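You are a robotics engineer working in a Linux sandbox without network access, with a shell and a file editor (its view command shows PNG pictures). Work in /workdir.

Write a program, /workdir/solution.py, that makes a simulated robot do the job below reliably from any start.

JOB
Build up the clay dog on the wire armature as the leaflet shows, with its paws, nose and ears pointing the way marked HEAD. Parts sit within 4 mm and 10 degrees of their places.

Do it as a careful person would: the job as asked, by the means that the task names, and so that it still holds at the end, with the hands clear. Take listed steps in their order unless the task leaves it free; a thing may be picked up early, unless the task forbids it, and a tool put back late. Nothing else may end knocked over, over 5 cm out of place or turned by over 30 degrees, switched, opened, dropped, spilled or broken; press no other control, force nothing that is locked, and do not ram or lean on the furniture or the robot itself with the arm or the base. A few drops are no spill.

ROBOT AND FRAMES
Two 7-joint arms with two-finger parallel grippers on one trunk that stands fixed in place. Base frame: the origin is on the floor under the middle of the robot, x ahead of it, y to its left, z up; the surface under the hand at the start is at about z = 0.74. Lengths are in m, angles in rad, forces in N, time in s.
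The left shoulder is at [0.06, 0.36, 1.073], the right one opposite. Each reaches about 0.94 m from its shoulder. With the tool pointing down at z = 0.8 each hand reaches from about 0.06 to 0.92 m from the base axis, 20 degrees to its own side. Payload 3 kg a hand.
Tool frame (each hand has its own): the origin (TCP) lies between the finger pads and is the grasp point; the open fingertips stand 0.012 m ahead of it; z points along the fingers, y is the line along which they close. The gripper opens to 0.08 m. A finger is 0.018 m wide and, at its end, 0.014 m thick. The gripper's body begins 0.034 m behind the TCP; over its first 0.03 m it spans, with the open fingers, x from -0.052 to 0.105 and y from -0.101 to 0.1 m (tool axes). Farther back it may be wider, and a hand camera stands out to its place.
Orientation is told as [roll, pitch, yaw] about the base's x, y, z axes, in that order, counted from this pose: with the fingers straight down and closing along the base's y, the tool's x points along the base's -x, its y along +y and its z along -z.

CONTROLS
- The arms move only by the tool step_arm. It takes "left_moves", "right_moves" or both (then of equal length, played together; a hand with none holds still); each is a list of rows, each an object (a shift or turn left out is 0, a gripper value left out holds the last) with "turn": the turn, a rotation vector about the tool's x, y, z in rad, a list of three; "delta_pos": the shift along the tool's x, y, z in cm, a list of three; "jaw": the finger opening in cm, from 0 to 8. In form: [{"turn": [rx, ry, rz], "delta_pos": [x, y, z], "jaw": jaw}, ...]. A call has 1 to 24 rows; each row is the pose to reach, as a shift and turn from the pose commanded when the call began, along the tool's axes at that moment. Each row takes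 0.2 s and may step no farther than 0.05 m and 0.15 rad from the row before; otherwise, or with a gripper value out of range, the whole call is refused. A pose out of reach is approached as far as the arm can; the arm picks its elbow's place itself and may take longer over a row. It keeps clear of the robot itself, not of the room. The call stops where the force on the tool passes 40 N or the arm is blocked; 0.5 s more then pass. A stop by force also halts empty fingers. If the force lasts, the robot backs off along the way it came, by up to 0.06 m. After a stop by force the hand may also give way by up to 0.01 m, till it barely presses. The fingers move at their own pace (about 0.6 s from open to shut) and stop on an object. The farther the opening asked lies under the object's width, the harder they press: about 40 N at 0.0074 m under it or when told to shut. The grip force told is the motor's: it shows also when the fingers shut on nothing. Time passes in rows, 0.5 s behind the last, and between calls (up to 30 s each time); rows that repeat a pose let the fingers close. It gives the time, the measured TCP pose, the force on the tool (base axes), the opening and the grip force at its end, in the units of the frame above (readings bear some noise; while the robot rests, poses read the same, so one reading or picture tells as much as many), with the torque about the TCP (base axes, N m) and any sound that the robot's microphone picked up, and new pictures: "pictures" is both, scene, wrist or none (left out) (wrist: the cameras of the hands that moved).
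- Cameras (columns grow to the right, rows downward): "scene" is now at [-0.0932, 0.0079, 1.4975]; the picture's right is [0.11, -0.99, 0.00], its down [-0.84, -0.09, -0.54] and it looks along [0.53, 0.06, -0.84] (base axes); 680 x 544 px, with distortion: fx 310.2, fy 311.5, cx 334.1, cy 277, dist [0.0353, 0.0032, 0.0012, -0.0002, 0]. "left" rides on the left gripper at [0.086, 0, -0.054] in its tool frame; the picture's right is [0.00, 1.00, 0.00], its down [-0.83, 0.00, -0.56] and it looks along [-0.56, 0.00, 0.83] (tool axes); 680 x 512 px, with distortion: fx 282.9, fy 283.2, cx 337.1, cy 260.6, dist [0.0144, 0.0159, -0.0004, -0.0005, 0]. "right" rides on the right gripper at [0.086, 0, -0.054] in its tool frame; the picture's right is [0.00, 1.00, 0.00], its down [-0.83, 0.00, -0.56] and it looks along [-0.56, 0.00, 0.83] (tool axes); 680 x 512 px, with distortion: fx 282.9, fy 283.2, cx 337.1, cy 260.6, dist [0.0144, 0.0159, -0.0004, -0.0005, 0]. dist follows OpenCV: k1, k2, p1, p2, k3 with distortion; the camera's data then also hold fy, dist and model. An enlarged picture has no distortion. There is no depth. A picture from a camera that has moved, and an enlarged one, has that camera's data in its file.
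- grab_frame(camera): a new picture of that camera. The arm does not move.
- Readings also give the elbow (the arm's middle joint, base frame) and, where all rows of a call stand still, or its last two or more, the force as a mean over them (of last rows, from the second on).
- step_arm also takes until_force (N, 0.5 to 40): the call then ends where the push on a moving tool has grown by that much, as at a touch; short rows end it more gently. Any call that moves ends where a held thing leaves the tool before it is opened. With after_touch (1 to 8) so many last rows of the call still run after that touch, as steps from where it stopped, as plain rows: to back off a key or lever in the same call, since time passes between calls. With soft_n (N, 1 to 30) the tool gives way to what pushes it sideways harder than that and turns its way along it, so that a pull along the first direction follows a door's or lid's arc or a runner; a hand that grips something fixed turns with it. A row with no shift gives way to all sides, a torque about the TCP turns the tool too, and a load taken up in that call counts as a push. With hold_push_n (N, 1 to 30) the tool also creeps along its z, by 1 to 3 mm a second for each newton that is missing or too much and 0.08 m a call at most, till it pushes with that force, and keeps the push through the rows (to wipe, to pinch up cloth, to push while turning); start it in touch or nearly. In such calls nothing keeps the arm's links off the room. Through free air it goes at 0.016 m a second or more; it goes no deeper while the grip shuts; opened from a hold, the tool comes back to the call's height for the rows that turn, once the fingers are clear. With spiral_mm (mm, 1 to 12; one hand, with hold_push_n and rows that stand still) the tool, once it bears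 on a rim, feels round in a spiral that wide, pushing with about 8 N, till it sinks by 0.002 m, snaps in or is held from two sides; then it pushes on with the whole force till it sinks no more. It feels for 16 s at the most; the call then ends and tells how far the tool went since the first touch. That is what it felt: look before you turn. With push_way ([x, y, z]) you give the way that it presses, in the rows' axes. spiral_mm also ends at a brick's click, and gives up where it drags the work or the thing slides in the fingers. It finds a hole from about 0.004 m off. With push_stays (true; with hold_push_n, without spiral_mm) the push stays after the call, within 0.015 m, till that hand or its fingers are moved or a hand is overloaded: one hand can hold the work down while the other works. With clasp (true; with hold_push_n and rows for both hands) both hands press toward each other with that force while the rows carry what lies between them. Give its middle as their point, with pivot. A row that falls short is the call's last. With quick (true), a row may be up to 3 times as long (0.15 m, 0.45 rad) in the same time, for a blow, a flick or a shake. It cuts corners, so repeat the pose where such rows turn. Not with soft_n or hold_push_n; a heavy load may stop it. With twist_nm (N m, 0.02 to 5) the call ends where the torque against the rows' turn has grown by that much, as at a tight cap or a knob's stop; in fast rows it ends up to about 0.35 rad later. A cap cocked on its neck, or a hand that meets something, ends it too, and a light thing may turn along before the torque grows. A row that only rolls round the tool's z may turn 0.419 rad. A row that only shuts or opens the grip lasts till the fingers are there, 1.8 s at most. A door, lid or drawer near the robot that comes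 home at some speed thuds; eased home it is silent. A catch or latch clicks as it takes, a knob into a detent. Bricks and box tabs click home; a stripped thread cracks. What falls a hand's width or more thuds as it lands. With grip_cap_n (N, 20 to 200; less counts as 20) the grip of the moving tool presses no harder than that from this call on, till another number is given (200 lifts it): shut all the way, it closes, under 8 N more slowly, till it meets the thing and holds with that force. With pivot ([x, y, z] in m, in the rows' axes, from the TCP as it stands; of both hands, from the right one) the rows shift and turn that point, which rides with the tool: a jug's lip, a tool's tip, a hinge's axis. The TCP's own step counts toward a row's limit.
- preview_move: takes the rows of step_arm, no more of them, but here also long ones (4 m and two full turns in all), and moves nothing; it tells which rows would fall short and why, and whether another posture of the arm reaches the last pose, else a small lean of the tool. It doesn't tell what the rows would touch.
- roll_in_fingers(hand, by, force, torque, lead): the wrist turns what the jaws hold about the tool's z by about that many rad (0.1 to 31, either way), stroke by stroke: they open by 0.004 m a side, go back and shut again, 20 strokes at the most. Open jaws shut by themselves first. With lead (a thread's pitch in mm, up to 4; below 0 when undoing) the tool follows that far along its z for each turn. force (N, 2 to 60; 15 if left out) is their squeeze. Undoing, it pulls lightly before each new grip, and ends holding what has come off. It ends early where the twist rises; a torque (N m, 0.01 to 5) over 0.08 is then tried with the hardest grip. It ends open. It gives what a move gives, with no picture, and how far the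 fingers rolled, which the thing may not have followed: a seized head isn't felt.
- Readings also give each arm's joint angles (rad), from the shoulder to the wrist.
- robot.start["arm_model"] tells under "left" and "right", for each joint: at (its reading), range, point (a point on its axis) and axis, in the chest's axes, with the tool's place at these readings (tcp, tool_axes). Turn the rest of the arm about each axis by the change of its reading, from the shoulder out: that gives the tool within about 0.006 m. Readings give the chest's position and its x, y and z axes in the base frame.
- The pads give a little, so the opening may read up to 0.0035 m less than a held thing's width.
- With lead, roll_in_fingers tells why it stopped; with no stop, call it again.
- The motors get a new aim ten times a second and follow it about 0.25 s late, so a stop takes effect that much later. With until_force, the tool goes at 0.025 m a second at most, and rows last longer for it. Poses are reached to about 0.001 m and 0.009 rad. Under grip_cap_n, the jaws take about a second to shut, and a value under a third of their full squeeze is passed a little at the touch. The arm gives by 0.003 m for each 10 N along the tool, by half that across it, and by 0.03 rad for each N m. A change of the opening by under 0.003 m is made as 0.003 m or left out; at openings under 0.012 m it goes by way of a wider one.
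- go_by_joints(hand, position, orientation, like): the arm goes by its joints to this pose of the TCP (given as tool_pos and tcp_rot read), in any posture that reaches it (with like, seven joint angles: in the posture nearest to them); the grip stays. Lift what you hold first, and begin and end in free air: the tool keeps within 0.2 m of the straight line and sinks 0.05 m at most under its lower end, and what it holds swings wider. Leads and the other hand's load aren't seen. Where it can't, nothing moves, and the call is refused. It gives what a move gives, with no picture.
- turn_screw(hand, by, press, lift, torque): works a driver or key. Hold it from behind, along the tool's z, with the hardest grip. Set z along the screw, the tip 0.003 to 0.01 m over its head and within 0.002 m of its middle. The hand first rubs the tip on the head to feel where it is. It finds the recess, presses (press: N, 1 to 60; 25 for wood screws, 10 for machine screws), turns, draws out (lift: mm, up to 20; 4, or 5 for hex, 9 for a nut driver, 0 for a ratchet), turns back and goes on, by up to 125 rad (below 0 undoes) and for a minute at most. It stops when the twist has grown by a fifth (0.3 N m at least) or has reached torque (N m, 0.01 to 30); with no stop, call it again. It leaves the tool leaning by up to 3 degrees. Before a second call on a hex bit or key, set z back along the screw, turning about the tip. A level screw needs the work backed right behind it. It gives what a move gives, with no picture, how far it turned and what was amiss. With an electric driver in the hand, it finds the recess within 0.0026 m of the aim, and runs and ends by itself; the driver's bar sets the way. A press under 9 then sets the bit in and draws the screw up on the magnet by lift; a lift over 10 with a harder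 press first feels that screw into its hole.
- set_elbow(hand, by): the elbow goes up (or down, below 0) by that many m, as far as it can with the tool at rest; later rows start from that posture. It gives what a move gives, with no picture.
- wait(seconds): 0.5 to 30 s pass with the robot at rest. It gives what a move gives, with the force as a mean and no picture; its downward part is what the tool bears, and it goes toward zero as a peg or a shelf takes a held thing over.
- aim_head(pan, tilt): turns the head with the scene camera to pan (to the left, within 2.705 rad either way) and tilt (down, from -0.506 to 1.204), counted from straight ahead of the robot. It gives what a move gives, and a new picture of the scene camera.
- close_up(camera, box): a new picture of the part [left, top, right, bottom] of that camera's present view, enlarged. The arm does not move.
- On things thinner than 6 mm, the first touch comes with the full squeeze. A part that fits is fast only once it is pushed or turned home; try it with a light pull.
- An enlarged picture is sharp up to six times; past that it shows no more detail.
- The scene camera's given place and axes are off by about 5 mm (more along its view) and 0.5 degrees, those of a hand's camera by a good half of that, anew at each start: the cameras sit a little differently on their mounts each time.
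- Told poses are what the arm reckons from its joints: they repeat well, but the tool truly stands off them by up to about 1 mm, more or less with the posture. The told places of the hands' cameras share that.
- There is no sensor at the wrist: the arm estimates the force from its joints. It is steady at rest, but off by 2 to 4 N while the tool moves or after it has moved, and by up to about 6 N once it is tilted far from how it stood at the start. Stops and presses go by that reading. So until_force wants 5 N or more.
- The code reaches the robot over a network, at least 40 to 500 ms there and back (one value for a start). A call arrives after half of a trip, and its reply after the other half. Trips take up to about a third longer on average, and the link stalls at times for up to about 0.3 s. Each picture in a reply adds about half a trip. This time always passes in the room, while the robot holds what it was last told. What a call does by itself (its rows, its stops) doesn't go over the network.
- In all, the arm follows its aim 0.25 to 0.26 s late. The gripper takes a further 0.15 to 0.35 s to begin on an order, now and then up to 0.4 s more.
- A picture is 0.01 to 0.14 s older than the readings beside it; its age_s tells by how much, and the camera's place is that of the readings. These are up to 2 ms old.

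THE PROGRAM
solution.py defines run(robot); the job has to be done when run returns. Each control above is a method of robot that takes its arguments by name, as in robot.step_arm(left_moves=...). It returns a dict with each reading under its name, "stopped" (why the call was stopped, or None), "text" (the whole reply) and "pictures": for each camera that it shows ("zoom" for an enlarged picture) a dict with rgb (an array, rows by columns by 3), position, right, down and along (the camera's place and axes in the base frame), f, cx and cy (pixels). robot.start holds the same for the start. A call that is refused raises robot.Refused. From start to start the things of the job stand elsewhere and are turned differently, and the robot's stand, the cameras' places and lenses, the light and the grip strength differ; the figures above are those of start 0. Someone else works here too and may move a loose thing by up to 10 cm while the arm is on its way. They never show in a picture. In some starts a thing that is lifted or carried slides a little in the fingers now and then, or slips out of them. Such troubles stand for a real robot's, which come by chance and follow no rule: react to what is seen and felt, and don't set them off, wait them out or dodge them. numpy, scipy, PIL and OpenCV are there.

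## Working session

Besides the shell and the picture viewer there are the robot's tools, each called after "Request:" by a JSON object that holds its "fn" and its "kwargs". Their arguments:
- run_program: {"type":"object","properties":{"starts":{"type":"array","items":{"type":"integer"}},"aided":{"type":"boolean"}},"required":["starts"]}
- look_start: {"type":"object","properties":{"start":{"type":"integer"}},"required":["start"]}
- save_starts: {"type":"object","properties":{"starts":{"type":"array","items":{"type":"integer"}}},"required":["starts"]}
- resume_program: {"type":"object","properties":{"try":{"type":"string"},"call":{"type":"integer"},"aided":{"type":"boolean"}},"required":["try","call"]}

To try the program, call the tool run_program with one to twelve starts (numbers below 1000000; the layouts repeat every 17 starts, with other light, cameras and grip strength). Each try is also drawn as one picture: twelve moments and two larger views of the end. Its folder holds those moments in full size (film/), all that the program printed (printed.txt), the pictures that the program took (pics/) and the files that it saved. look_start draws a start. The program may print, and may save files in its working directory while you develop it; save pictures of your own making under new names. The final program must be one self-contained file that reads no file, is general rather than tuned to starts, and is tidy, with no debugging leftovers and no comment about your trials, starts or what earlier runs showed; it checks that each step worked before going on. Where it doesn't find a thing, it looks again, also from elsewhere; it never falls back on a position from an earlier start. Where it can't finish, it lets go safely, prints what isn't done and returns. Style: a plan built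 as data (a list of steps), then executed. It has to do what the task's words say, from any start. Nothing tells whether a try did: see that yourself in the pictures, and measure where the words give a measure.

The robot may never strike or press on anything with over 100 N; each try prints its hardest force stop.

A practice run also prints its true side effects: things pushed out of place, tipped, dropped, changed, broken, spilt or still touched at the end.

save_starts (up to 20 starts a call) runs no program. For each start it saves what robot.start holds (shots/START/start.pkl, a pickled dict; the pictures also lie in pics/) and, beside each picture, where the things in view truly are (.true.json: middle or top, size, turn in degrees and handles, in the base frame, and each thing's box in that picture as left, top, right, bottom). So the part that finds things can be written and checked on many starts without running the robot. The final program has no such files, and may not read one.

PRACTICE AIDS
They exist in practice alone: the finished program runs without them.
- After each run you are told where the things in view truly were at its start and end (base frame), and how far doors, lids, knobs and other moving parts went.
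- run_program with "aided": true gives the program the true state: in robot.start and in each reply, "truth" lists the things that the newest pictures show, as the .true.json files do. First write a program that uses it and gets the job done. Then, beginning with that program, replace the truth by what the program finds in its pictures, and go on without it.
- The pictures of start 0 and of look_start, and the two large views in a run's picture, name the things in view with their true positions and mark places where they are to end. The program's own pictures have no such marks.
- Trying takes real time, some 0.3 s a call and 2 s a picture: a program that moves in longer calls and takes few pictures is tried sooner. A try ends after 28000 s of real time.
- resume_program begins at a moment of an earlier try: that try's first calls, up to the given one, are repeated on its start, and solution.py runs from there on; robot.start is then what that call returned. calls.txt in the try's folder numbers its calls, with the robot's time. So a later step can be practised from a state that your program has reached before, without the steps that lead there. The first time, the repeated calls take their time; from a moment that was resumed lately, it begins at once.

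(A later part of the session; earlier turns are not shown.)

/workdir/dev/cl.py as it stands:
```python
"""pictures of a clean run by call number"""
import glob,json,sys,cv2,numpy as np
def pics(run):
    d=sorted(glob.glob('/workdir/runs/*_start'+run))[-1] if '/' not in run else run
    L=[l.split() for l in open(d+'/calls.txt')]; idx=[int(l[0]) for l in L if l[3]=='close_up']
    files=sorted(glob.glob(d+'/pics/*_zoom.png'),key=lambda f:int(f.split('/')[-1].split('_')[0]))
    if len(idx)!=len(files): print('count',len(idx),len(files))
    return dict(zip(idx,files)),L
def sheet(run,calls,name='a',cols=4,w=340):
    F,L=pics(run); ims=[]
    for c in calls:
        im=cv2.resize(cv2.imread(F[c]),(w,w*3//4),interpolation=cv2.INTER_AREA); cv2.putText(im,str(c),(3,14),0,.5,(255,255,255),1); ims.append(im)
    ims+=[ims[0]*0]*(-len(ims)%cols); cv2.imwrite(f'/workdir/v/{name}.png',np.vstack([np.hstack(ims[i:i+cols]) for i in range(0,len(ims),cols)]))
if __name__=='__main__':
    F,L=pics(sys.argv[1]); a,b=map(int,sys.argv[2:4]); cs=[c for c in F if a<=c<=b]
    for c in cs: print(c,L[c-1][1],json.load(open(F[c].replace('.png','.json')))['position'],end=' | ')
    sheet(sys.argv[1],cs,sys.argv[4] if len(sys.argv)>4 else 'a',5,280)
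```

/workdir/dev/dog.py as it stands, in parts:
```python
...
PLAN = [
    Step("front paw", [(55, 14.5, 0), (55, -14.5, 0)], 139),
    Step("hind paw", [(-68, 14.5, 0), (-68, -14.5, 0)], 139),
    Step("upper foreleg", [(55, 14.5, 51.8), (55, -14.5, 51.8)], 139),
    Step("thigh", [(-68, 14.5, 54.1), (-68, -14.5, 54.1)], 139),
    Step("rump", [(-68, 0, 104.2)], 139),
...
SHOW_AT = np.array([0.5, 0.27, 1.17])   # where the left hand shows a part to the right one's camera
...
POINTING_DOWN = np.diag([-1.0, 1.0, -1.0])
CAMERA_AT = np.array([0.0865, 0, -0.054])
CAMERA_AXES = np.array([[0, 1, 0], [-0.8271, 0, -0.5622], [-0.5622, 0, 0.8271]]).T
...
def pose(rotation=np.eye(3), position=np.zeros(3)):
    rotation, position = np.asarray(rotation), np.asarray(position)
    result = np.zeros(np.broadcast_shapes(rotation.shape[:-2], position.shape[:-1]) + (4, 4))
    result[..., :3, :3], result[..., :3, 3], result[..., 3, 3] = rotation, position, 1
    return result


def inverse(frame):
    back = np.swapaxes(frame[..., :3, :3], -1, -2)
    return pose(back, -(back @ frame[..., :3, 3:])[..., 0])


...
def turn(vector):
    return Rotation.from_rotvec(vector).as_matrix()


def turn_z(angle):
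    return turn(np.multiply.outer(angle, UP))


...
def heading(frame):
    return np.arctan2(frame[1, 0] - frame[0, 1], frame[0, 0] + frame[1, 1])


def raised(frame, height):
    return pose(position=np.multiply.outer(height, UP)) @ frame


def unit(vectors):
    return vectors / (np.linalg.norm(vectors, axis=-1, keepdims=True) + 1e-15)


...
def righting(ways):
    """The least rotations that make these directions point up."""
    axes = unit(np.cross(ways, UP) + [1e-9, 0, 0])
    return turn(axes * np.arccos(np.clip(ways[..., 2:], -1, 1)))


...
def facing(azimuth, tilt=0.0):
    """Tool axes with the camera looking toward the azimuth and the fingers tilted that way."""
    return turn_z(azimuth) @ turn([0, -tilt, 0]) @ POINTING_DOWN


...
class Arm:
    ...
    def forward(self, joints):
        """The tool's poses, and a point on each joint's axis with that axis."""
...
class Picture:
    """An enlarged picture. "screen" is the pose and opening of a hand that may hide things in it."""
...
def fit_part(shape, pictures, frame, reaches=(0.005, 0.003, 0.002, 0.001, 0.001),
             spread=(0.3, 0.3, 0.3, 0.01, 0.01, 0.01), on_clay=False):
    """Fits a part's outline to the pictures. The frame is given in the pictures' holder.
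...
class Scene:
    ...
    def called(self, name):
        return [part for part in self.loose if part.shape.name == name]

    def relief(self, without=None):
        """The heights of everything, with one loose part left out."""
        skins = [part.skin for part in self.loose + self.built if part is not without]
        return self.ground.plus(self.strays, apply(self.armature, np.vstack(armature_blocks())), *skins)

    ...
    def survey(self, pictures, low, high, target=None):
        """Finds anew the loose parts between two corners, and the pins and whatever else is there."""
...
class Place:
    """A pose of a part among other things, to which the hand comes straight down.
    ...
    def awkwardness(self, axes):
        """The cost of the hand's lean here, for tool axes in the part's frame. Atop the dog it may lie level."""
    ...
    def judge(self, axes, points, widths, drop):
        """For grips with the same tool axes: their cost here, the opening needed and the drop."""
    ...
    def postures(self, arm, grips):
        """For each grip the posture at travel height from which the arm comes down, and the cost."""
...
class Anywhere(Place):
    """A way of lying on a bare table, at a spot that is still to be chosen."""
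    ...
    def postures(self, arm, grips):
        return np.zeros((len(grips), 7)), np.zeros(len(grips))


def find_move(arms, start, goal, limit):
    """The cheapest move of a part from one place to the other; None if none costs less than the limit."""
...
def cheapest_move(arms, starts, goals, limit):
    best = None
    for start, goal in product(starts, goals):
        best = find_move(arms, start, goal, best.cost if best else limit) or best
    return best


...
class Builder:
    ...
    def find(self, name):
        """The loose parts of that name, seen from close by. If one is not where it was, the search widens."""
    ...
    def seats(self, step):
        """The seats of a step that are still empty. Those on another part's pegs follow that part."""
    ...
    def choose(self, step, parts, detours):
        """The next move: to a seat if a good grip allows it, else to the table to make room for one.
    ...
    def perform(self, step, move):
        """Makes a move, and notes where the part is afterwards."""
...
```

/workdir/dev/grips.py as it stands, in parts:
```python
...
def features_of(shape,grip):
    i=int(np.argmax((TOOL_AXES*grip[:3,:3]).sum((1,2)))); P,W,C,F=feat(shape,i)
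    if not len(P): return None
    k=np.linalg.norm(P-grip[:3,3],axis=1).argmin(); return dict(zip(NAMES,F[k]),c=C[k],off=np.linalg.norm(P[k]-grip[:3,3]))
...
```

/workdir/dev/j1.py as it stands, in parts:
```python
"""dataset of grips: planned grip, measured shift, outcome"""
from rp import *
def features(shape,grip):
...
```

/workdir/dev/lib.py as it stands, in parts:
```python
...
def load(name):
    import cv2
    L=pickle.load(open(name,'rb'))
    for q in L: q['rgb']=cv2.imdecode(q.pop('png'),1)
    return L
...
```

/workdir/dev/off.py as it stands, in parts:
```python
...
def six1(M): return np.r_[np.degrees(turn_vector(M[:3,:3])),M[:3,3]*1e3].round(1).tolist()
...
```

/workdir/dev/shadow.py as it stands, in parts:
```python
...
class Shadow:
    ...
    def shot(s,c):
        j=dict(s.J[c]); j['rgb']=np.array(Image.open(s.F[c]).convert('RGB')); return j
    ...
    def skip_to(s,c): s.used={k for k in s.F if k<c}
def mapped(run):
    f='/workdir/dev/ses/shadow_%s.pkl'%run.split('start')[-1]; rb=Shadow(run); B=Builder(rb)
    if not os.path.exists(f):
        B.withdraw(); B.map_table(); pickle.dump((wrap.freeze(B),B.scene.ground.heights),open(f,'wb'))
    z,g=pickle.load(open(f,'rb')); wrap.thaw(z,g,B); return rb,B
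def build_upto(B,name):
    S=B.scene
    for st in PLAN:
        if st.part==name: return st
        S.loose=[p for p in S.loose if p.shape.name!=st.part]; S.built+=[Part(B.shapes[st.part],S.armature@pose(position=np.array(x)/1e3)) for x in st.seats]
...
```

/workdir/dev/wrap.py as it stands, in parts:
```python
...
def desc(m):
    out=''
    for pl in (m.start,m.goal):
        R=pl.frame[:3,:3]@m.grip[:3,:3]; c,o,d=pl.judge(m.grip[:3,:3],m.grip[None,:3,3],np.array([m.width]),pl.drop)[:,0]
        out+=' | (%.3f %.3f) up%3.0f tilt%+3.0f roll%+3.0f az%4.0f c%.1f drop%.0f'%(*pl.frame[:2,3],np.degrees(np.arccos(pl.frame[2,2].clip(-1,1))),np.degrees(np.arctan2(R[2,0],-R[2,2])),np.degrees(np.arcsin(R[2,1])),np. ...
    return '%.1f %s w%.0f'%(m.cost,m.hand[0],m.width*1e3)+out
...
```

```bash
cd /workdir/dev; export OMP_NUM_THREADS=1 OPENBLAS_NUM_THREADS=1; cat > l3.py <<'E'
from shadow import *
import grips
from j1 import features
run,name,call=sys.argv[1],sys.argv[2],int(sys.argv[3])
rb,B=mapped(run); st=build_upto(B,name); rb.skip_to(call)
dog.note=lambda *a: print(rb.n,*[wrap.desc(x) if isinstance(x,Move) else x for x in a],flush=True)
measure=B.measure; out=[]
def m2(hand,shape,grip):
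    g=measure(hand,shape,grip); print('   measured',six1(inverse(grip)@g),{k:np.round(v,2).tolist() for k,v in features(shape,g).items()}); out.append(g); return g
B.measure=m2; detours=[]
try:
  for k in range(int(sys.argv[4])):
    move=B.choose(st,B.find(name),detours); rb.width=move.width-.001; shp=move.start.shape
    print('planned',six1(move.grip),{k:np.round(v,2).tolist() for k,v in features(shp,move.grip).items()},{k:round(float(v),4) for k,v in grips.features_of(shp,move.grip).items()})
    out.append(move.grip); B.perform(st,move); detours.append(move.goal)
except (Lost,Trouble) as e: print(e)
pickle.dump(out,open('/tmp/g%s.pkl'%run,'wb'))
E
(python3 l3.py 205 'back strip' 1372 2 > /tmp/a.txt 2>&1 & python3 l3.py 212 head 1180 4 > /tmp/b.txt 2>&1; wait); cat /tmp/a.txt /tmp/b.txt | grep -v "hover\|peck"
```

```text
planned [-178.5, 0.0, 23.5, 2.7, 0.1, 17.0] {'w': 26.69, 'margin': 6, 'spots': [[0.91, 9.95], [0.64, 9.77]], 'slope': 0.16} {'slope': 0.1551, 'twist': 0.0331, 'near': 0.139, 'far': 0.222, 'wide': 0.5855, 'mean': 0.1385, 'patch': 0.0055, 'off_pad': 0.8273, 'cover': 0.7262, 'lever': 0.0015, 'apart': 0.0003, 'rim': 0.0021, 'width': 0.0269, 'c': 3.4671, 'off': 0.0}
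1375 move back strip seat 4.0 l w27 | (0.649 -0.098) up  2 tilt-15 roll -2 az-114 c0.0 drop0 | (0.499 -0.013) up  0 tilt-15 roll +0 az -90 c0.0 drop0
no picture near call 1372: 0.407
planned [74.6, 28.4, 16.9, 37.9, 10.1, 6.9] {'w': 20.71, 'margin': 7, 'spots': [[-6.0, 8.42], [-7.26, 7.63]], 'slope': 0.21} {'slope': 0.2131, 'twist': 0.0851, 'near': 0.1438, 'far': 0.2067, 'wide': 0.2367, 'mean': 0.1643, 'patch': 0.0031, 'off_pad': 0.6981, 'cover': 0.8249, 'lever': 0.0271, 'apart': 0.0015, 'rim': 0.0017, 'width': 0.0207, 'c': 6.4782, 'off': 0.0}
1195 move head stage 8.5 l w21 | (0.487 0.448) up 95 tilt+16 roll +8 az -19 c0.7 drop0 | (0.547 -0.266) up 95 tilt+18 roll +8 az-154 c0.0 drop0
no picture near call 1198: 0.189
```

```bash
cd /workdir/dev; export OMP_NUM_THREADS=1 OPENBLAS_NUM_THREADS=1; cat > l4.py <<'E'
from shadow import *
from j1 import features
import grips
rb,B=mapped('205'); shp=B.shapes['back strip']; arm=B.body.arms['left']; shown=arm.best(pose(facing(0),[SHOW_AT]))[0][0]
for calls in ((1401,1404,1407),(1446,1449,1452)):
    best=None
    for order in ((-2.9,-.8,1.3),(1.3,-.8,-2.9)):
        P=[]
        for c,roll in zip(calls,order):
            p=Picture(rb.shot(c),B.body.cameras['right']); T=arm.forward(np.r_[shown[:6],roll][None])[0][0]; p.holder,p.screen=T,(T,.025); P.append(p)
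        for yaw in (0,np.pi):
          for t in (-.26,0,.26):
            g=pose(turn_z(yaw)@turn([0,t,0])@POINTING_DOWN,[0,0,.017]); f=fit_part(shp,P,inverse(g),reaches=(.012,.012,.008,.005,.003,.002,.001,.001))
            if best is None or f.match>best[0].match: best=f,P
    f,P=best; g=inverse(f.frame); print(round(f.match,2),six1(inverse(pose(POINTING_DOWN))@g),g[:3,3]*1e3,{k:np.round(v,2).tolist() for k,v in features(shp,g).items()})
    sheet(P,[f],'s%d'%calls[0],3,440)
a,b=cv2.imread('/workdir/v/s1401.png'),cv2.imread('/workdir/v/s1446.png'); cv2.imwrite('/workdir/v/a.png',np.vstack([a,b]))
x,y,z=shp.skin.T
for h in range(0,16,1): m=(np.abs(z*1e3-h)<.6)&(np.abs(x)<.009); print(h,m.any() and round(np.ptp(y[m])*1e3,1),end='; ')
print(); print(np.ptp(x),shp.volume)
m=z<.001; print('bottom x',x[m].min(),x[m].max())
for xx in range(-56,57,8): m=np.abs(x*1e3-xx)<2; print(xx,m.any() and (round(z[m].min()*1e3,1),round(z[m].max()*1e3,1),round(np.ptp(y[m])*1e3,1)),end='; ')
E
python3 l4.py
```

```text
0.9 [-1.5, 14.1, -1.9, 8.9, 0.2, -16.0] [-8.9  0.2 16. ] {'w': 26.92, 'margin': 8, 'spots': [[-1.48, 8.85], [-1.9, 8.98]], 'slope': 0.12}
0.93 [20.4, 4.5, 177.1, 9.7, -0.5, -20.0] [-9.7 -0.5 20. ] {'w': 26.71, 'margin': 4, 'spots': [[4.42, 10.83], [4.78, 10.78]], 'slope': 0.4}
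0 21.0; 1 23.4; 2 24.0; 3 25.0; 4 25.9; 5 25.9; 6 26.7; 7 26.8; 8 26.8; 9 25.7; 10 24.1; 11 23.6; 12 19.6; 13 15.1; 14 10.6; 15 1.6; 
0.10740000000000002 2.6812244228488114e-05
bottom x -0.0538 0.0536
-56 False; -48 (np.float64(-0.0), np.float64(10.6), np.float64(21.1)); -40 (np.float64(-0.0), np.float64(11.7), np.float64(22.5)); -32 (np.float64(-0.0), np.float64(12.8), np.float64(24.5)); -24 (np.float64(-0.0), np.float64(13.5), np.float64(25.5)); -16 (np.float64(0.1), np.float64(14.0), np.float64(26.3)); -8 (np.float64(0.2), np.float64(14.5), np.float64(26.9)); 0 (np.float64(0.2), np.float64(14.6), np.float64(26.2)); 8 (np.float64(0.3), np.float64(14.7), np.float64(26.3)); 16 (np.float64(0.3), np.float64(14.6), np.float64(26.4)); 24 (np.float64(0.4), np.float64(14.1), np.float64(25.9)); 32 (np.float64(0.5), np.float64(13.2), np.float64(24.7)); 40 (np.float64(0.5), np.float64(12.5), np.float64(23.6)); 48 (np.float64(0.5), np.float64(11.0), np.float64(21.0)); 56 False; 
```

View /workdir/v/a.png

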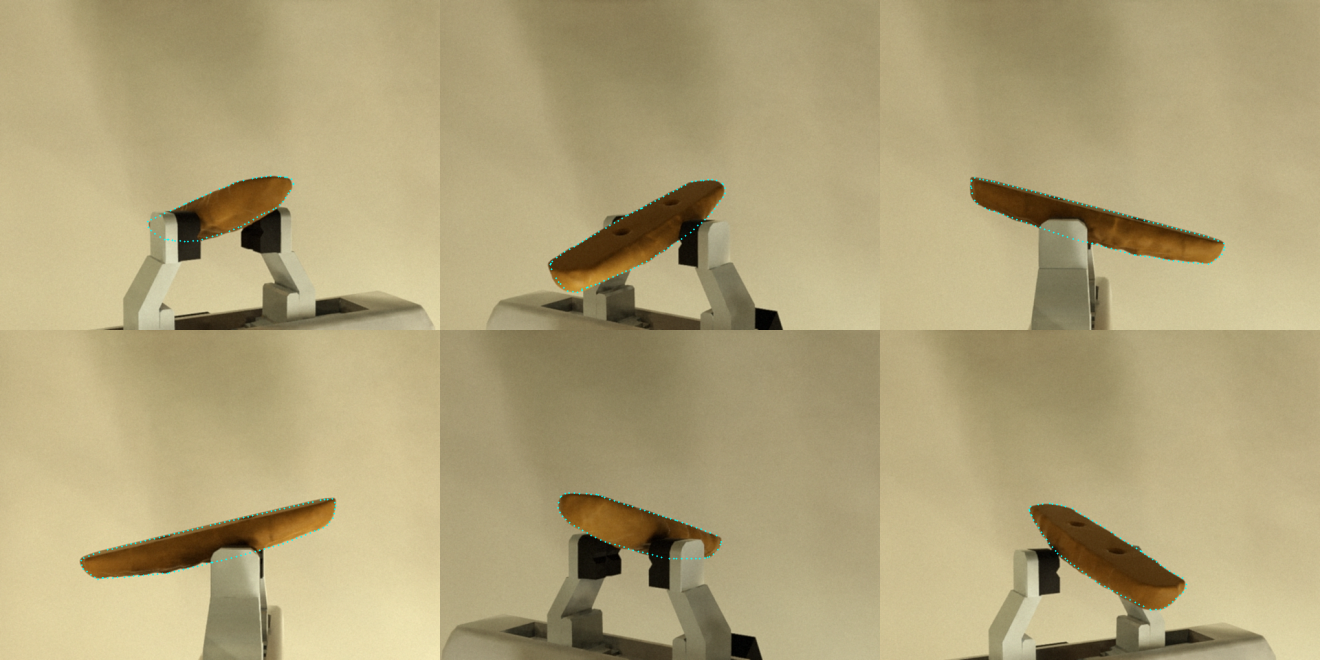

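```bash
cd /workdir/dev; export OMP_NUM_THREADS=1 OPENBLAS_NUM_THREADS=1; cat > l5.py <<'E'
from shadow import *
from j1 import features
import grips
rb,B=mapped('212'); st=build_upto(B,'head'); S=B.scene; shp=B.shapes['head']; cams=B.body.cameras
def pic(c,h): return Picture(rb.shot(c),cams[h])
for looks,g,h in (({1226:'left',1229:'left',1233:'right',1236:'right',1239:'right'},1242,'right'),({1270:'right',1273:'right',1276:'right',1280:'left',1283:'left'},1287,'right'),({1315:'right',1318:'right',1321:'right',1325:'left',1328:'left'},1331,'left')):
    P=[pic(c,k) for c,k in looks.items()]; S.loose=[p for p in S.loose if p.shape.name!='head']; spot=np.array([.555,-.28,.765]); S.survey(P,spot[:2]-.06,spot[:2]+.06,spot); part=S.called('head')[0]
    p=pic(g,h); T=raised(p.told@inverse(pose(CAMERA_AXES,CAMERA_AT)),-.1); T=pose(position=B.offsets[h])@T; grip=inverse(part.frame)@T
    print(g,round(part.match,2),part.centre,'heading',np.degrees(heading(part.frame)).round(),'tool z in part',grip[:3,2],'y',grip[:3,1],'at',grip[:3,3]*1e3,'tool z',T[:3,2])
    print('   ',{k:np.round(v,2).tolist() for k,v in features(shp,grip).items()},{k:round(float(v),4) for k,v in grips.features_of(shp,grip).items()})
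    for det in ([],[Place(shp,part.frame,None)]*3):
        t=time.time(); m=B.choose(st,[part],det); print('   plan',len(det),'seat' if m.goal.entry else 'stage',wrap.desc(m),round(time.time()-t),flush=True)
print([(np.round(r[2],2).tolist(),round(f,2)) for r,f in shp.rests])
E
python3 l5.py
```

```text
1242 0.85 [ 0.6 -0.3  0.8] heading 5.0 tool z in part [ 0.2 -1.  -0.1] y [-0.5  0.  -0.9] at [-4.8  7.4 17.5] tool z [-0.1  0.2 -1. ]
    {'w': 38.8, 'margin': 15, 'spots': [[1.28, 6.23], [-1.63, 2.9]], 'slope': 0.07} {'slope': 0.0942, 'twist': 0.0991, 'near': 0.0277, 'far': 0.0301, 'wide': 0.0201, 'mean': 0.0442, 'patch': 0.0067, 'off_pad': 0.237, 'cover': 1.61, 'lever': 0.0133, 'apart': 0.0044, 'rim': 0.0062, 'width': 0.0384, 'c': 1.6845, 'off': 0.0006}
   plan 0 stage 3.0 r w38 | (0.547 -0.270) up 94 tilt -5 roll+11 az  49 c0.0 drop0 | (0.551 -0.288) up 95 tilt -8 roll+10 az 139 c0.0 drop0 26
   plan 3 stage 12.2 l w41 | (0.547 -0.270) up 94 tilt-34 roll+16 az -41 c0.0 drop0 | (0.564 -0.275) up159 tilt+50 roll+12 az  70 c0.0 drop0 5
1287 0.85 [ 0.6 -0.3  0.8] heading 95.0 tool z in part [ 0.2 -1.  -0.1] y [-0.5  0.  -0.9] at [-4.4  7.  18.2] tool z [-0.2 -0.1 -1. ]
    {'w': 38.83, 'margin': 15, 'spots': [[1.25, 5.87], [-1.33, 2.2]], 'slope': 0.09} {'slope': 0.0942, 'twist': 0.0991, 'near': 0.0277, 'far': 0.0301, 'wide': 0.0201, 'mean': 0.0442, 'patch': 0.0067, 'off_pad': 0.237, 'cover': 1.61, 'lever': 0.0133, 'apart': 0.0044, 'rim': 0.0062, 'width': 0.0384, 'c': 1.6845, 'off': 0.0012}
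   plan 0 stage 3.1 r w38 | (0.549 -0.292) up 95 tilt -5 roll+11 az 138 c0.0 drop0 | (0.547 -0.265) up 95 tilt -8 roll+10 az  49 c0.0 drop0 20
   plan 3 stage 10.9 r w41 | (0.549 -0.292) up 95 tilt-34 roll+16 az  48 c0.0 drop0 | (0.408 -0.398) up159 tilt+50 roll+12 az  24 c0.0 drop0 2
1331 0.85 [ 0.6 -0.3  0.8] heading 4.0 tool z in part [ 0.7 -0.6  0.4] y [ 0.7  0.4 -0.5] at [-4.7 10.5 13.3] tool z [ 0.6 -0.2 -0.8]
    {'w': 40.73, 'margin': 7, 'spots': [[4.57, 10.19], [5.19, 9.22]], 'slope': 0.22} {'slope': 0.2164, 'twist': 0.0731, 'near': 0.1505, 'far': 0.2084, 'wide': 0.2849, 'mean': 0.1911, 'patch': 0.0027, 'off_pad': 0.8164, 'cover': 1.4811, 'lever': 0.0066, 'apart': 0.001, 'rim': 0.0018, 'width': 0.0408, 'c': 6.4786, 'off': 0.0019}
   plan 0 stage 3.0 r w38 | (0.548 -0.270) up 94 tilt -5 roll+11 az  48 c0.0 drop0 | (0.550 -0.288) up 95 tilt -8 roll+10 az 138 c0.0 drop0 24
   plan 3 stage 12.2 l w41 | (0.548 -0.270) up 94 tilt-34 roll+16 az -42 c0.0 drop0 | (0.564 -0.275) up159 tilt+50 roll+12 az  68 c0.0 drop0 5
[([-0.35, 0.0, -0.94], np.float64(0.42)), ([-0.24, -0.97, -0.11], np.float64(0.7)), ([-0.24, 0.96, -0.15], np.float64(0.72)), ([-0.2, 0.98, -0.1], np.float64(0.7)), ([0.0, -0.0, 1.0], np.float64(0.79)), ([0.81, -0.01, -0.58], np.float64(0.4))]
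```

```bash
cd /workdir/dev; export OMP_NUM_THREADS=1 OPENBLAS_NUM_THREADS=1; cat > l6.py <<'E'
from shadow import *
from j1 import features
import grips
rb,B=mapped('212'); st=build_upto(B,'head'); S=B.scene; shp=B.shapes['head']; cams=B.body.cameras; arms=B.body.arms
def pic(c,h): return Picture(rb.shot(c),cams[h])
np.set_printoptions(precision=3)
def seen(looks):
    P=[pic(c,k) for c,k in looks.items()]; S.loose=[p for p in S.loose if p.shape.name!='head']; spot=np.array([.555,-.28,.765]); S.survey(P,spot[:2]-.06,spot[:2]+.06,spot); return S.called('head')[0]
part=seen({1226:'left',1229:'left',1233:'right',1236:'right',1239:'right'})
m=B.choose(st,[part],[]); entry=st.peg_top/1e3-st.seats[0][2]/1e3
goals=[Place(shp,s,S.relief(),[],entry/3,entry) for s in B.seats(st)]
def tell(x):
    if x is None: print('none'); return
    print(wrap.desc(x),'\n    ',{k:round(float(v),4) for k,v in grips.features_of(shp,x.grip).items()})
on=cheapest_move(arms,[m.goal],goals,28); tell(on)
part=seen({1270:'right',1273:'right',1276:'right',1280:'left',1283:'left'})
print('stage',m.goal.frame[2,:3],m.goal.frame[:3,3],'seen',part.frame[2,:3],part.frame[:3,3],part.skin[:,2].min())
start=Place(shp,part.frame,S.relief(part)); tell(cheapest_move(arms,[start],goals,28))
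if on:
    g=on.grip; print(start.awkwardness(g[None,:3,:3]),start.judge(g[:3,:3],g[None,:3,3],np.array([on.width]),0.005).T,start.postures(arms[on.hand],g[None])[1])
for r,f in shp.rests:
    print(r[2],f); tell(cheapest_move(arms,[Anywhere(shp,r,.01)],goals,28)); tell(find_move(arms,Anywhere(shp,r,.01),Anywhere(shp,np.eye(3),.012),28))
E
python3 l6.py
```

```text
14.0 r w70 | (0.551 -0.288) up 95 tilt-35 roll +4 az-160 c0.7 drop0 | (0.499 0.123) up  0 tilt+60 roll +0 az-173 c0.8 drop3 
     {'slope': 0.26, 'twist': 0.1233, 'near': 0.0632, 'far': 0.1681, 'wide': 0.2314, 'mean': 0.1504, 'patch': 0.0032, 'off_pad': 0.4427, 'cover': 1.6806, 'lever': 0.0019, 'apart': 0.0056, 'rim': 0.0022, 'width': 0.0697, 'c': 8.5055, 'off': 0.0}
stage [-0.196  0.976 -0.095] [ 0.551 -0.288  0.772] seen [-0.24   0.968 -0.08 ] [ 0.549 -0.292  0.773] 0.7528281969477525
16.1 r w66 | (0.549 -0.292) up 95 tilt-34 roll -2 az-147 c0.0 drop0 | (0.499 0.123) up  0 tilt+60 roll+15 az-165 c0.7 drop0 
     {'slope': 0.2219, 'twist': 0.2066, 'near': 0.1147, 'far': 0.1609, 'wide': 0.2896, 'mean': 0.115, 'patch': 0.0032, 'off_pad': 0.6126, 'cover': 1.7322, 'lever': 0.0034, 'apart': 0.0118, 'rim': 0.0018, 'width': 0.0656, 'c': 9.834, 'off': 0.0}
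[0.604] [[1.071 0.079 0.001]] [0.507]
[-0.35   0.003 -0.937] 0.4171105878438917
none
none
[-0.238 -0.965 -0.107] 0.7037070585688194
11.8 l w66 | (0.548 -0.011) up 96 tilt+51 roll -3 az  61 c0.0 drop0 | (0.499 0.123) up  0 tilt-45 roll+15 az 165 c0.0 drop0 
     {'slope': 0.2297, 'twist': 0.1596, 'near': 0.0651, 'far': 0.203, 'wide': 0.484, 'mean': 0.1091, 'patch': 0.0036, 'off_pad': 0.7522, 'cover': 1.5966, 'lever': 0.0053, 'apart': 0.0109, 'rim': 0.0025, 'width': 0.0656, 'c': 8.0462, 'off': 0.0}
none
[-0.243  0.959 -0.149] 0.7232438384731641
14.9 r w65 | (0.548 0.010) up 99 tilt+53 roll +3 az -61 c0.0 drop0 | (0.499 0.123) up  0 tilt-45 roll-15 az  15 c0.7 drop0 
     {'slope': 0.2425, 'twist': 0.2042, 'near': 0.1217, 'far': 0.1436, 'wide': 0.2002, 'mean': 0.1279, 'patch': 0.0032, 'off_pad': 0.6176, 'cover': 1.7014, 'lever': 0.0031, 'apart': 0.0111, 'rim': 0.0017, 'width': 0.0654, 'c': 10.3882, 'off': 0.0}
none
[-0.196  0.976 -0.095] 0.6970284506200013
13.2 r w70 | (0.548 0.011) up 95 tilt+50 roll -4 az -78 c0.0 drop0 | (0.499 0.123) up  0 tilt-45 roll +0 az   7 c0.3 drop1 
     {'slope': 0.2716, 'twist': 0.1299, 'near': 0.0616, 'far': 0.1664, 'wide': 0.4345, 'mean': 0.1613, 'patch': 0.0032, 'off_pad': 0.5473, 'cover': 1.6892, 'lever': 0.0018, 'apart': 0.0055, 'rim': 0.0021, 'width': 0.0697, 'c': 9.4424, 'off': 0.0}
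none
[ 0.003 -0.002  1.   ] 0.7853981633974483
0.8 l w36 | (0.551 0.000) up  0 tilt +0 roll +0 az 180 c0.0 drop0 | (0.499 0.123) up  0 tilt +0 roll +0 az -90 c0.0 drop0 
     {'slope': 0.0521, 'twist': 0.0, 'near': 0.0213, 'far': 0.029, 'wide': 0.0517, 'mean': 0.0299, 'patch': 0.0066, 'off_pad': 0.2112, 'cover': 1.4487, 'lever': 0.0077, 'apart': 0.0017, 'rim': 0.0068, 'width': 0.0361, 'c': 0.7832, 'off': 0.0}
0.8 l w36 | (0.551 0.000) up  0 tilt +0 roll +0 az 180 c0.0 drop0 | (0.551 0.000) up  0 tilt +0 roll +0 az 180 c0.0 drop0 
     {'slope': 0.0521, 'twist': 0.0, 'near': 0.0213, 'far': 0.029, 'wide': 0.0517, 'mean': 0.0299, 'patch': 0.0066, 'off_pad': 0.2112, 'cover': 1.4487, 'lever': 0.0077, 'apart': 0.0017, 'rim': 0.0068, 'width': 0.0361, 'c': 0.7832, 'off': 0.0}
[ 0.813 -0.008 -0.582] 0.40403032039541836
none
none
```

```bash
cd /workdir/dev; export OMP_NUM_THREADS=1 OPENBLAS_NUM_THREADS=1; cat > l7.py <<'E'
from shadow import *
import grips
np.set_printoptions(precision=2)
for st in PLAN[int(sys.argv[1])::2]:
    rb,B=mapped('212'); build_upto(B,st.part); S=B.scene; S.loose=[]; shp=B.shapes[st.part]; arms=B.body.arms; entry=st.peg_top/1e3-st.seats[0][2]/1e3
    goals=[Place(shp,s,S.relief(),[],min(.02,entry/3),entry) for s in B.seats(st)]
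    up=[(r,f) for r,f in shp.rests if r[2,2]>.9]; print(st.part,'upright',[(r[2].round(2).tolist(),round(f,2)) for r,f in up],flush=True)
    if not up: up=[(np.eye(3),.1)]
    U,F=up[0]
    def d(m):
        if not m: return '  -   '
        return '%4.1f w%2.0f'%(m.cost,m.width*1e3)
    for r,f in shp.rests:
        A=Anywhere(shp,r,.01); s=' %s f%.2f seat %s | same %s |'%(r[2].round(2).tolist(),f,d(cheapest_move(arms,[A],goals,28)),d(find_move(arms,A,A,28)))
        if r[2,2]<.9:
            for lean in (0,.35,.7):
                way=unit(r[2]-U[2]*(r[2]@U[2])); a=lean*F; g=righting(U[2]*np.cos(a)+way*np.sin(a))
                s+=' lean%2.0f %s'%(np.degrees(a),d(find_move(arms,A,Anywhere(shp,g,min(.02*F*(1-lean),.012)),28)))
        print(s,flush=True)
E
(python3 l7.py 0 > /tmp/a.txt 2>&1 & python3 l7.py 1 > /tmp/b.txt 2>&1; wait); cat /tmp/a.txt /tmp/b.txt
```

```text
front paw upright [([0.0, 0.0, 1.0], np.float64(0.3))]
 [0.01, -1.0, -0.0] f0.79 seat  4.1 w18 | same  1.3 w17 | lean 0  3.1 w17 lean 6  2.8 w17 lean12  2.6 w17
 [0.0, 0.0, -1.0] f0.23 seat   -    | same  0.6 w16 | lean 0   -    lean 6   -    lean12   -   
 [0.0, 0.0, 1.0] f0.30 seat  3.8 w17 | same  0.5 w16 |
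 [0.01, 1.0, -0.02] f0.79 seat  6.5 w17 | same  1.2 w17 | lean 0  4.5 w17 lean 6  4.1 w18 lean12  2.9 w17
upper foreleg upright [([0.0, 0.0, 1.0], np.float64(0.26))]
 [-0.49, -0.87, 0.04] f0.79 seat 16.2 w29 | same  3.6 w51 | lean 0 13.5 w23 lean 5 13.3 w23 lean10 13.2 w23
 [-0.5, 0.86, 0.07] f0.79 seat 16.4 w30 | same  2.1 w51 | lean 0 12.5 w30 lean 5 12.3 w30 lean10  9.7 w22
 [0.0, 0.0, -1.0] f0.50 seat   -    | same  0.7 w23 | lean 0   -    lean 5   -    lean10   -   
 [0.0, 0.0, 1.0] f0.26 seat  3.3 w31 | same  0.7 w23 |
 [0.5, -0.86, 0.12] f0.52 seat 11.1 w31 | same  2.6 w50 | lean 0 10.4 w30 lean 5  9.9 w22 lean10  9.4 w22
 [0.32, 0.94, 0.1] f0.35 seat  9.2 w30 | same  2.7 w22 | lean 0  7.9 w30 lean 5  7.7 w30 lean10  7.0 w23
rump upright [([0.0, 0.0, 1.0], np.float64(0.79))]
 [-1.0, -0.0, -0.08] f0.62 seat  3.3 w49 | same  0.8 w49 | lean 0  2.7 w49 lean16  2.1 w49 lean32  1.7 w49
 [-0.37, -0.0, -0.93] f0.22 seat   -    | same  0.9 w49 | lean 0   -    lean16   -    lean32   -   
 [-0.26, -0.96, -0.08] f0.79 seat  4.0 w59 | same  2.2 w58 | lean 0  3.9 w59 lean16  3.1 w58 lean32  2.8 w58
 [-0.26, 0.96, -0.09] f0.79 seat  4.6 w58 | same  2.4 w58 | lean 0  3.6 w58 lean16  2.9 w58 lean32  2.5 w58
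 [0.0, 0.0, 1.0] f0.79 seat  0.9 w48 | same  0.9 w48 |
 [0.27, -0.96, -0.03] f0.27 seat  3.8 w58 | same  1.9 w58 | lean 0  3.8 w58 lean16  2.8 w58 lean32  2.5 w58
 [0.26, 0.96, -0.06] f0.25 seat  5.5 w59 | same  2.2 w58 | lean 0  3.7 w59 lean16  3.2 w58 lean32  2.8 w58
 [0.92, -0.0, 0.38] f0.46 seat  2.1 w49 | same  0.8 w49 | lean 0  1.8 w49 lean16  1.3 w49 lean32  1.1 w49
ribcage upright [([0.0, 0.0, 1.0], np.float64(0.34))]
 [-1.0, 0.0, 0.07] f0.65 seat  5.9 w46 | same  1.1 w48 | lean 0  3.9 w47 lean 7  3.7 w47 lean14  3.3 w47
 [-0.0, -0.99, -0.12] f0.79 seat 11.9 w71 | same  2.1 w67 | lean 0  5.3 w67 lean 7  4.0 w67 lean14  3.5 w67
 [0.0, 0.0, 1.0] f0.34 seat  0.9 w48 | same  0.9 w48 |
 [0.0, 0.99, -0.16] f0.79 seat   -    | same  2.1 w67 | lean 0  5.9 w67 lean 7  4.0 w67 lean14  3.9 w67
 [0.24, -0.9, 0.36] f0.19 seat 13.6 w71 | same  4.2 w61 | lean 0  7.2 w67 lean 7  6.5 w68 lean14  6.7 w67
 [0.24, 0.88, 0.41] f0.32 seat 13.0 w71 | same  4.5 w61 | lean 0  6.9 w69 lean 7  6.6 w69 lean14  6.5 w69
 [1.0, -0.02, 0.09] f0.35 seat  7.3 w48 | same  0.9 w48 | lean 0  2.8 w48 lean 7  2.6 w47 lean14  2.5 w47
tail upright [([0.0, 0.0, 1.0], np.float64(0.19))]
 [-0.5, -0.85, -0.17] f0.19 seat 11.0 w15 | same  3.1 w15 | lean 0   -    lean 4   -    lean 8 20.1 w14
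 [0.0, 0.0, 1.0] f0.19 seat  1.0 w11 | same  0.9 w11 |
 [0.4, 0.92, 0.02] f0.79 seat 25.0 w15 | same  6.2 w17 | lean 0   -    lean 4   -    lean 8   -   
 [0.51, -0.86, 0.04] f0.79 seat 11.4 w16 | same  4.0 w17 | lean 0 14.5 w 9 lean 4 14.3 w 9 lean 8 13.5 w16
head upright [([0.0, -0.0, 1.0], np.float64(0.79))]
 [-0.35, 0.0, -0.94] f0.42 seat   -    | same  0.8 w36 | lean 0   -    lean16   -    lean32   -   
 [-0.24, -0.97, -0.11] f0.70 seat 11.8 w66 | same  3.0 w39 | lean 0   -    lean16 10.4 w40 lean32  8.8 w40
 [-0.24, 0.96, -0.15] f0.72 seat 14.9 w65 | same  2.6 w39 | lean 0   -    lean16 15.3 w65 lean32 11.4 w66
 [-0.2, 0.98, -0.1] f0.70 seat 13.2 w70 | same  2.3 w39 | lean 0   -    lean16 10.5 w70 lean32  7.7 w70
 [0.0, -0.0, 1.0] f0.79 seat  0.8 w36 | same  0.8 w36 |
 [0.81, -0.01, -0.58] f0.40 seat   -    | same  1.2 w37 | lean 0   -    lean16  6.1 w21 lean32  4.8 w22
hind paw upright [([0.0, 0.0, 1.0], np.float64(0.23))]
 [-0.9, 0.39, -0.18] f0.19 seat 14.7 w15 | same  0.7 w15 | lean 0  7.0 w16 lean 5  6.9 w16 lean 9  6.8 w16
 [0.09, -1.0, -0.0] f0.79 seat  8.9 w25 | same  2.9 w24 | lean 0  8.3 w25 lean 5  8.1 w25 lean 9  7.9 w25
 [0.0, 0.0, -1.0] f0.28 seat   -    | same  0.4 w15 | lean 0   -    lean 5   -    lean 9   -   
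 [0.0, 0.0, 1.0] f0.23 seat  4.5 w25 | same  0.4 w15 |
 [0.03, 1.0, -0.02] f0.79 seat 17.2 w27 | same  2.3 w24 | lean 0  4.9 w25 lean 5  4.8 w25 lean 9  4.7 w25
 [0.24, -0.97, 0.03] f0.79 seat 15.6 w24 | same  4.0 w58 | lean 0 15.4 w24 lean 5 15.3 w24 lean 9  8.8 w17
thigh upright [([0.0, 0.0, 1.0], np.float64(0.17))]
 [-0.25, -0.95, 0.18] f0.79 seat  6.4 w39 | same  3.1 w52 | lean 0  5.6 w39 lean 3  5.4 w39 lean 7  5.2 w39
 [-0.26, 0.96, 0.14] f0.79 seat  9.0 w40 | same  1.7 w52 | lean 0  6.9 w40 lean 3  6.6 w38 lean 7  6.8 w40
 [0.0, 0.0, -1.0] f0.51 seat   -    | same  0.9 w24 | lean 0   -    lean 3   -    lean 7   -   
 [0.0, 0.0, 1.0] f0.17 seat  2.6 w24 | same  0.8 w24 |
 [0.17, 0.98, 0.11] f0.22 seat 10.4 w41 | same  3.0 w53 | lean 0  8.4 w41 lean 3  7.9 w38 lean 7  7.7 w38
 [0.33, -0.94, 0.09] f0.30 seat  9.2 w38 | same  3.5 w52 | lean 0  8.7 w38 lean 3  8.6 w38 lean 7  8.5 w38
breast upright [([0.0, 0.0, 1.0], np.float64(0.79))]
 [-0.26, 0.97, -0.03] f0.79 seat  7.3 w64 | same  3.7 w64 | lean 0  4.9 w64 lean16  4.5 w64 lean32  4.2 w64
 [-0.08, -0.99, -0.09] f0.79 seat  4.5 w63 | same  1.8 w64 | lean 0  3.5 w63 lean16  2.9 w63 lean32  2.5 w63
 [0.0, 0.0, 1.0] f0.79 seat  2.4 w51 | same  3.2 w51 |
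 [0.0, 0.98, -0.19] f0.79 seat  9.3 w64 | same  1.6 w63 | lean 0  6.0 w63 lean16  3.0 w63 lean32  2.6 w63
 [0.57, 0.0, -0.82] f0.22 seat   -    | same  1.6 w52 | lean 0   -    lean16   -    lean32 17.5 w42
 [1.0, 0.0, -0.08] f0.73 seat  4.8 w50 | same  1.6 w51 | lean 0  4.1 w50 lean16  3.0 w51 lean32  2.4 w51
back strip upright [([-0.01, -0.0, 1.0], np.float64(0.79))]
 [0.01, -0.09, -1.0] f0.79 seat   -    | same  2.1 w27 | lean 0   -    lean16   -    lean32   -   
 [-0.01, -0.0, 1.0] f0.79 seat  1.0 w27 | same  0.9 w27 |
neck upright [([0.0, 0.0, 1.0], np.float64(0.68))]
 [-0.75, -0.66, 0.05] f0.28 seat  5.6 w39 | same  3.4 w41 | lean 0  5.1 w37 lean14  4.5 w41 lean27  4.1 w41
 [0.0, 0.0, 1.0] f0.68 seat  0.8 w33 | same  0.7 w33 |
 [0.25, -0.96, -0.12] f0.79 seat  5.5 w35 | same  2.2 w35 | lean 0  6.7 w34 lean14  4.6 w35 lean27  3.7 w35
 [0.19, 0.98, -0.1] f0.79 seat  5.7 w35 | same  2.4 w35 | lean 0  6.2 w35 lean14  4.3 w35 lean27  3.9 w35
 [0.97, 0.0, -0.26] f0.61 seat  3.7 w33 | same  0.6 w33 | lean 0  7.1 w33 lean14  2.2 w33 lean27  1.7 w33
ear upright [([0.0, 0.0, 1.0], np.float64(0.57))]
 [-0.91, -0.2, -0.36] f0.41 seat   -    | same  1.6 w15 | lean 0   -    lean11   -    lean23   -   
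 [-0.47, -0.84, -0.27] f0.79 seat  6.8 w15 | same  1.3 w15 | lean 0   -    lean11   -    lean23  7.1 w15
 [0.0, 0.0, 1.0] f0.57 seat  1.2 w15 | same  1.2 w15 |
 [0.5, -0.87, -0.08] f0.79 seat 10.1 w16 | same  2.0 w16 | lean 0   -    lean11   -    lean23  9.0 w16
 [0.5, 0.86, -0.13] f0.79 seat 11.2 w15 | same  1.8 w15 | lean 0   -    lean11   -    lean23  6.5 w15
```

```bash
cd /workdir/dev; grep -n -A12 "def truth_frame" lib.py; python3 - <<'E'
import json
d=json.load(open('/workdir/shots/212/pics/000_scene.true.json'))
L=d if isinstance(d,list) else list(d.values())[0]
print([t for t in L if 'head' in t['name']])
E
grep -n "cheapest_move\|find_staging\|find_tipping\|best_spot\|\.postures(" /workdir/src/*.py | cut -c14-170
```

```text
162:def truth_frame(t): return T(Rz(np.radians(t['yaw']+180)),np.array(t['centre'])-[0,0,t['size'][2]/2])
k_plan.py:183:            joints, costs = start.postures(arm, grips)
k_plan.py:184:            costs += goal.postures(arm, grips)[1] + [move.cost for move in moves]
k_plan.py:191:def cheapest_move(arms, starts, goals, limit):
k_plan.py:198:def best_spot(arms, first, onward, goals, spots, limit):
k_plan.py:208:                second = cheapest_move(arms, [stage], goals, min(limit, onward.cost + least - excess))
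k_plan.py:217:def find_staging(arms, start, goals, spots, limit, depth=1, rests=None, detours=()):
k_plan.py:228:        onward = {trial: cheapest_move(arms, [trial], goals, limit) for trial, extra in trials.items()
k_plan.py:233:            move = best_spot(arms, firsts[trial], onward[trial], goals, spots, limit)
k_plan.py:243:def find_tipping(arms, start, spots, limit, detours):
k_plan.py:246:    return find_staging(arms, start, [], spots, limit, rests=[(side, 0.25) for side in sides], detours=detours)
p_build.py:48:        for view, joints, cost in zip(views, *place.postures(body.arms[hand], views)):
p_build.py:158:            move = start.frame[2, 2] < -0.7 and find_tipping(arms, start, scene.free_spots(start), 9, detours)
p_build.py:168:            move = cheapest_move(arms, group, goals, limit)
p_build.py:170:                move = move or find_staging(arms, start, goals, scene.free_spots(start), limit, depth, detours=detours)
p_build.py:172:                move = move or cheapest_move(arms, group, [goal], limit)
p_build.py:176:            move = find_tipping(arms, start, scene.free_spots(start), LEEWAYS[-1][0], detours)
p_build.py:190:        return not start.covered() and find_staging(self.body.arms, start, [], self.scene.free_spots(start), 16)
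p_build.py:241:            joints, strain = goal.postures(body.arms[hand], judged[None])Traceback (most recent call last):
  File "<stdin>", line 4, in <module>
TypeError: 'float' object is not iterable
```

```bash
cd /workdir; ls; ls dev | head -100; wc -l src/*.py solution.py; cmp solution.py dev/clean_023.py && echo same
```

```text
dev
dev.txt
pics
runs
shots
solution.py
src
src_015
src_018
src_021
src_022base
src_023
start0
v
__pycache__
b1.py
b2.py
b3.py
ba.py
ba2.py
build.py
c1.py
cl.py
clean.py
clean_021.py
clean_023.py
d1.py
d2.py
d3.py
d4.py
d5.py
d6.py
d7.py
d8.py
d9.py
dog.py
e1.py
e2.py
ed.py
final.py
fit2.py
fit3.py
fitmodel.py
g1.py
g2.py
g3.py
g4.py
grips.py
grips0.pkl
grips1.pkl
h1.py
h2.py
h3.py
h4.py
h5.py
holds.pkl
i1.py
i2.py
i3.py
j1.py
j1_0.txt
j1_1.txt
j2.py
j3.py
j4.py
j4_0.txt
j4_0_old.txt
j4_1.txt
j4_1_old.txt
k1.py
k10.py
k11.py
k12.py
k2.py
k3.py
k4.py
k5.py
k6.py
k7.py
k8.py
k9.py
l1.py
l2.py
l3.py
l4.py
l5.py
l6.py
l7.py
lib.py
lint.py
m1.py
m2.py
mod
mon.sh
n1.py
off.py
p1.py
p2.py
p3.py
p4.py
p5.py
p6.py
p7.py
phys.py
r1.py
rec.py
rows.pkl
rp.py
scan.py
ses
shadow.py
shape.py
solution_021_backup.py
split.py
   281 src/a_head.py
   119 src/c_shape.py
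    99 src/d_picture.py
   107 src/e_armature.py
   153 src/e_fit.py
   200 src/f_scene.py
   246 src/k_plan.py
   175 src/m_robot.py
   390 src/p_build.py
     4 src/z_dev.py
  1908 solution.py
  3682 total
same
```

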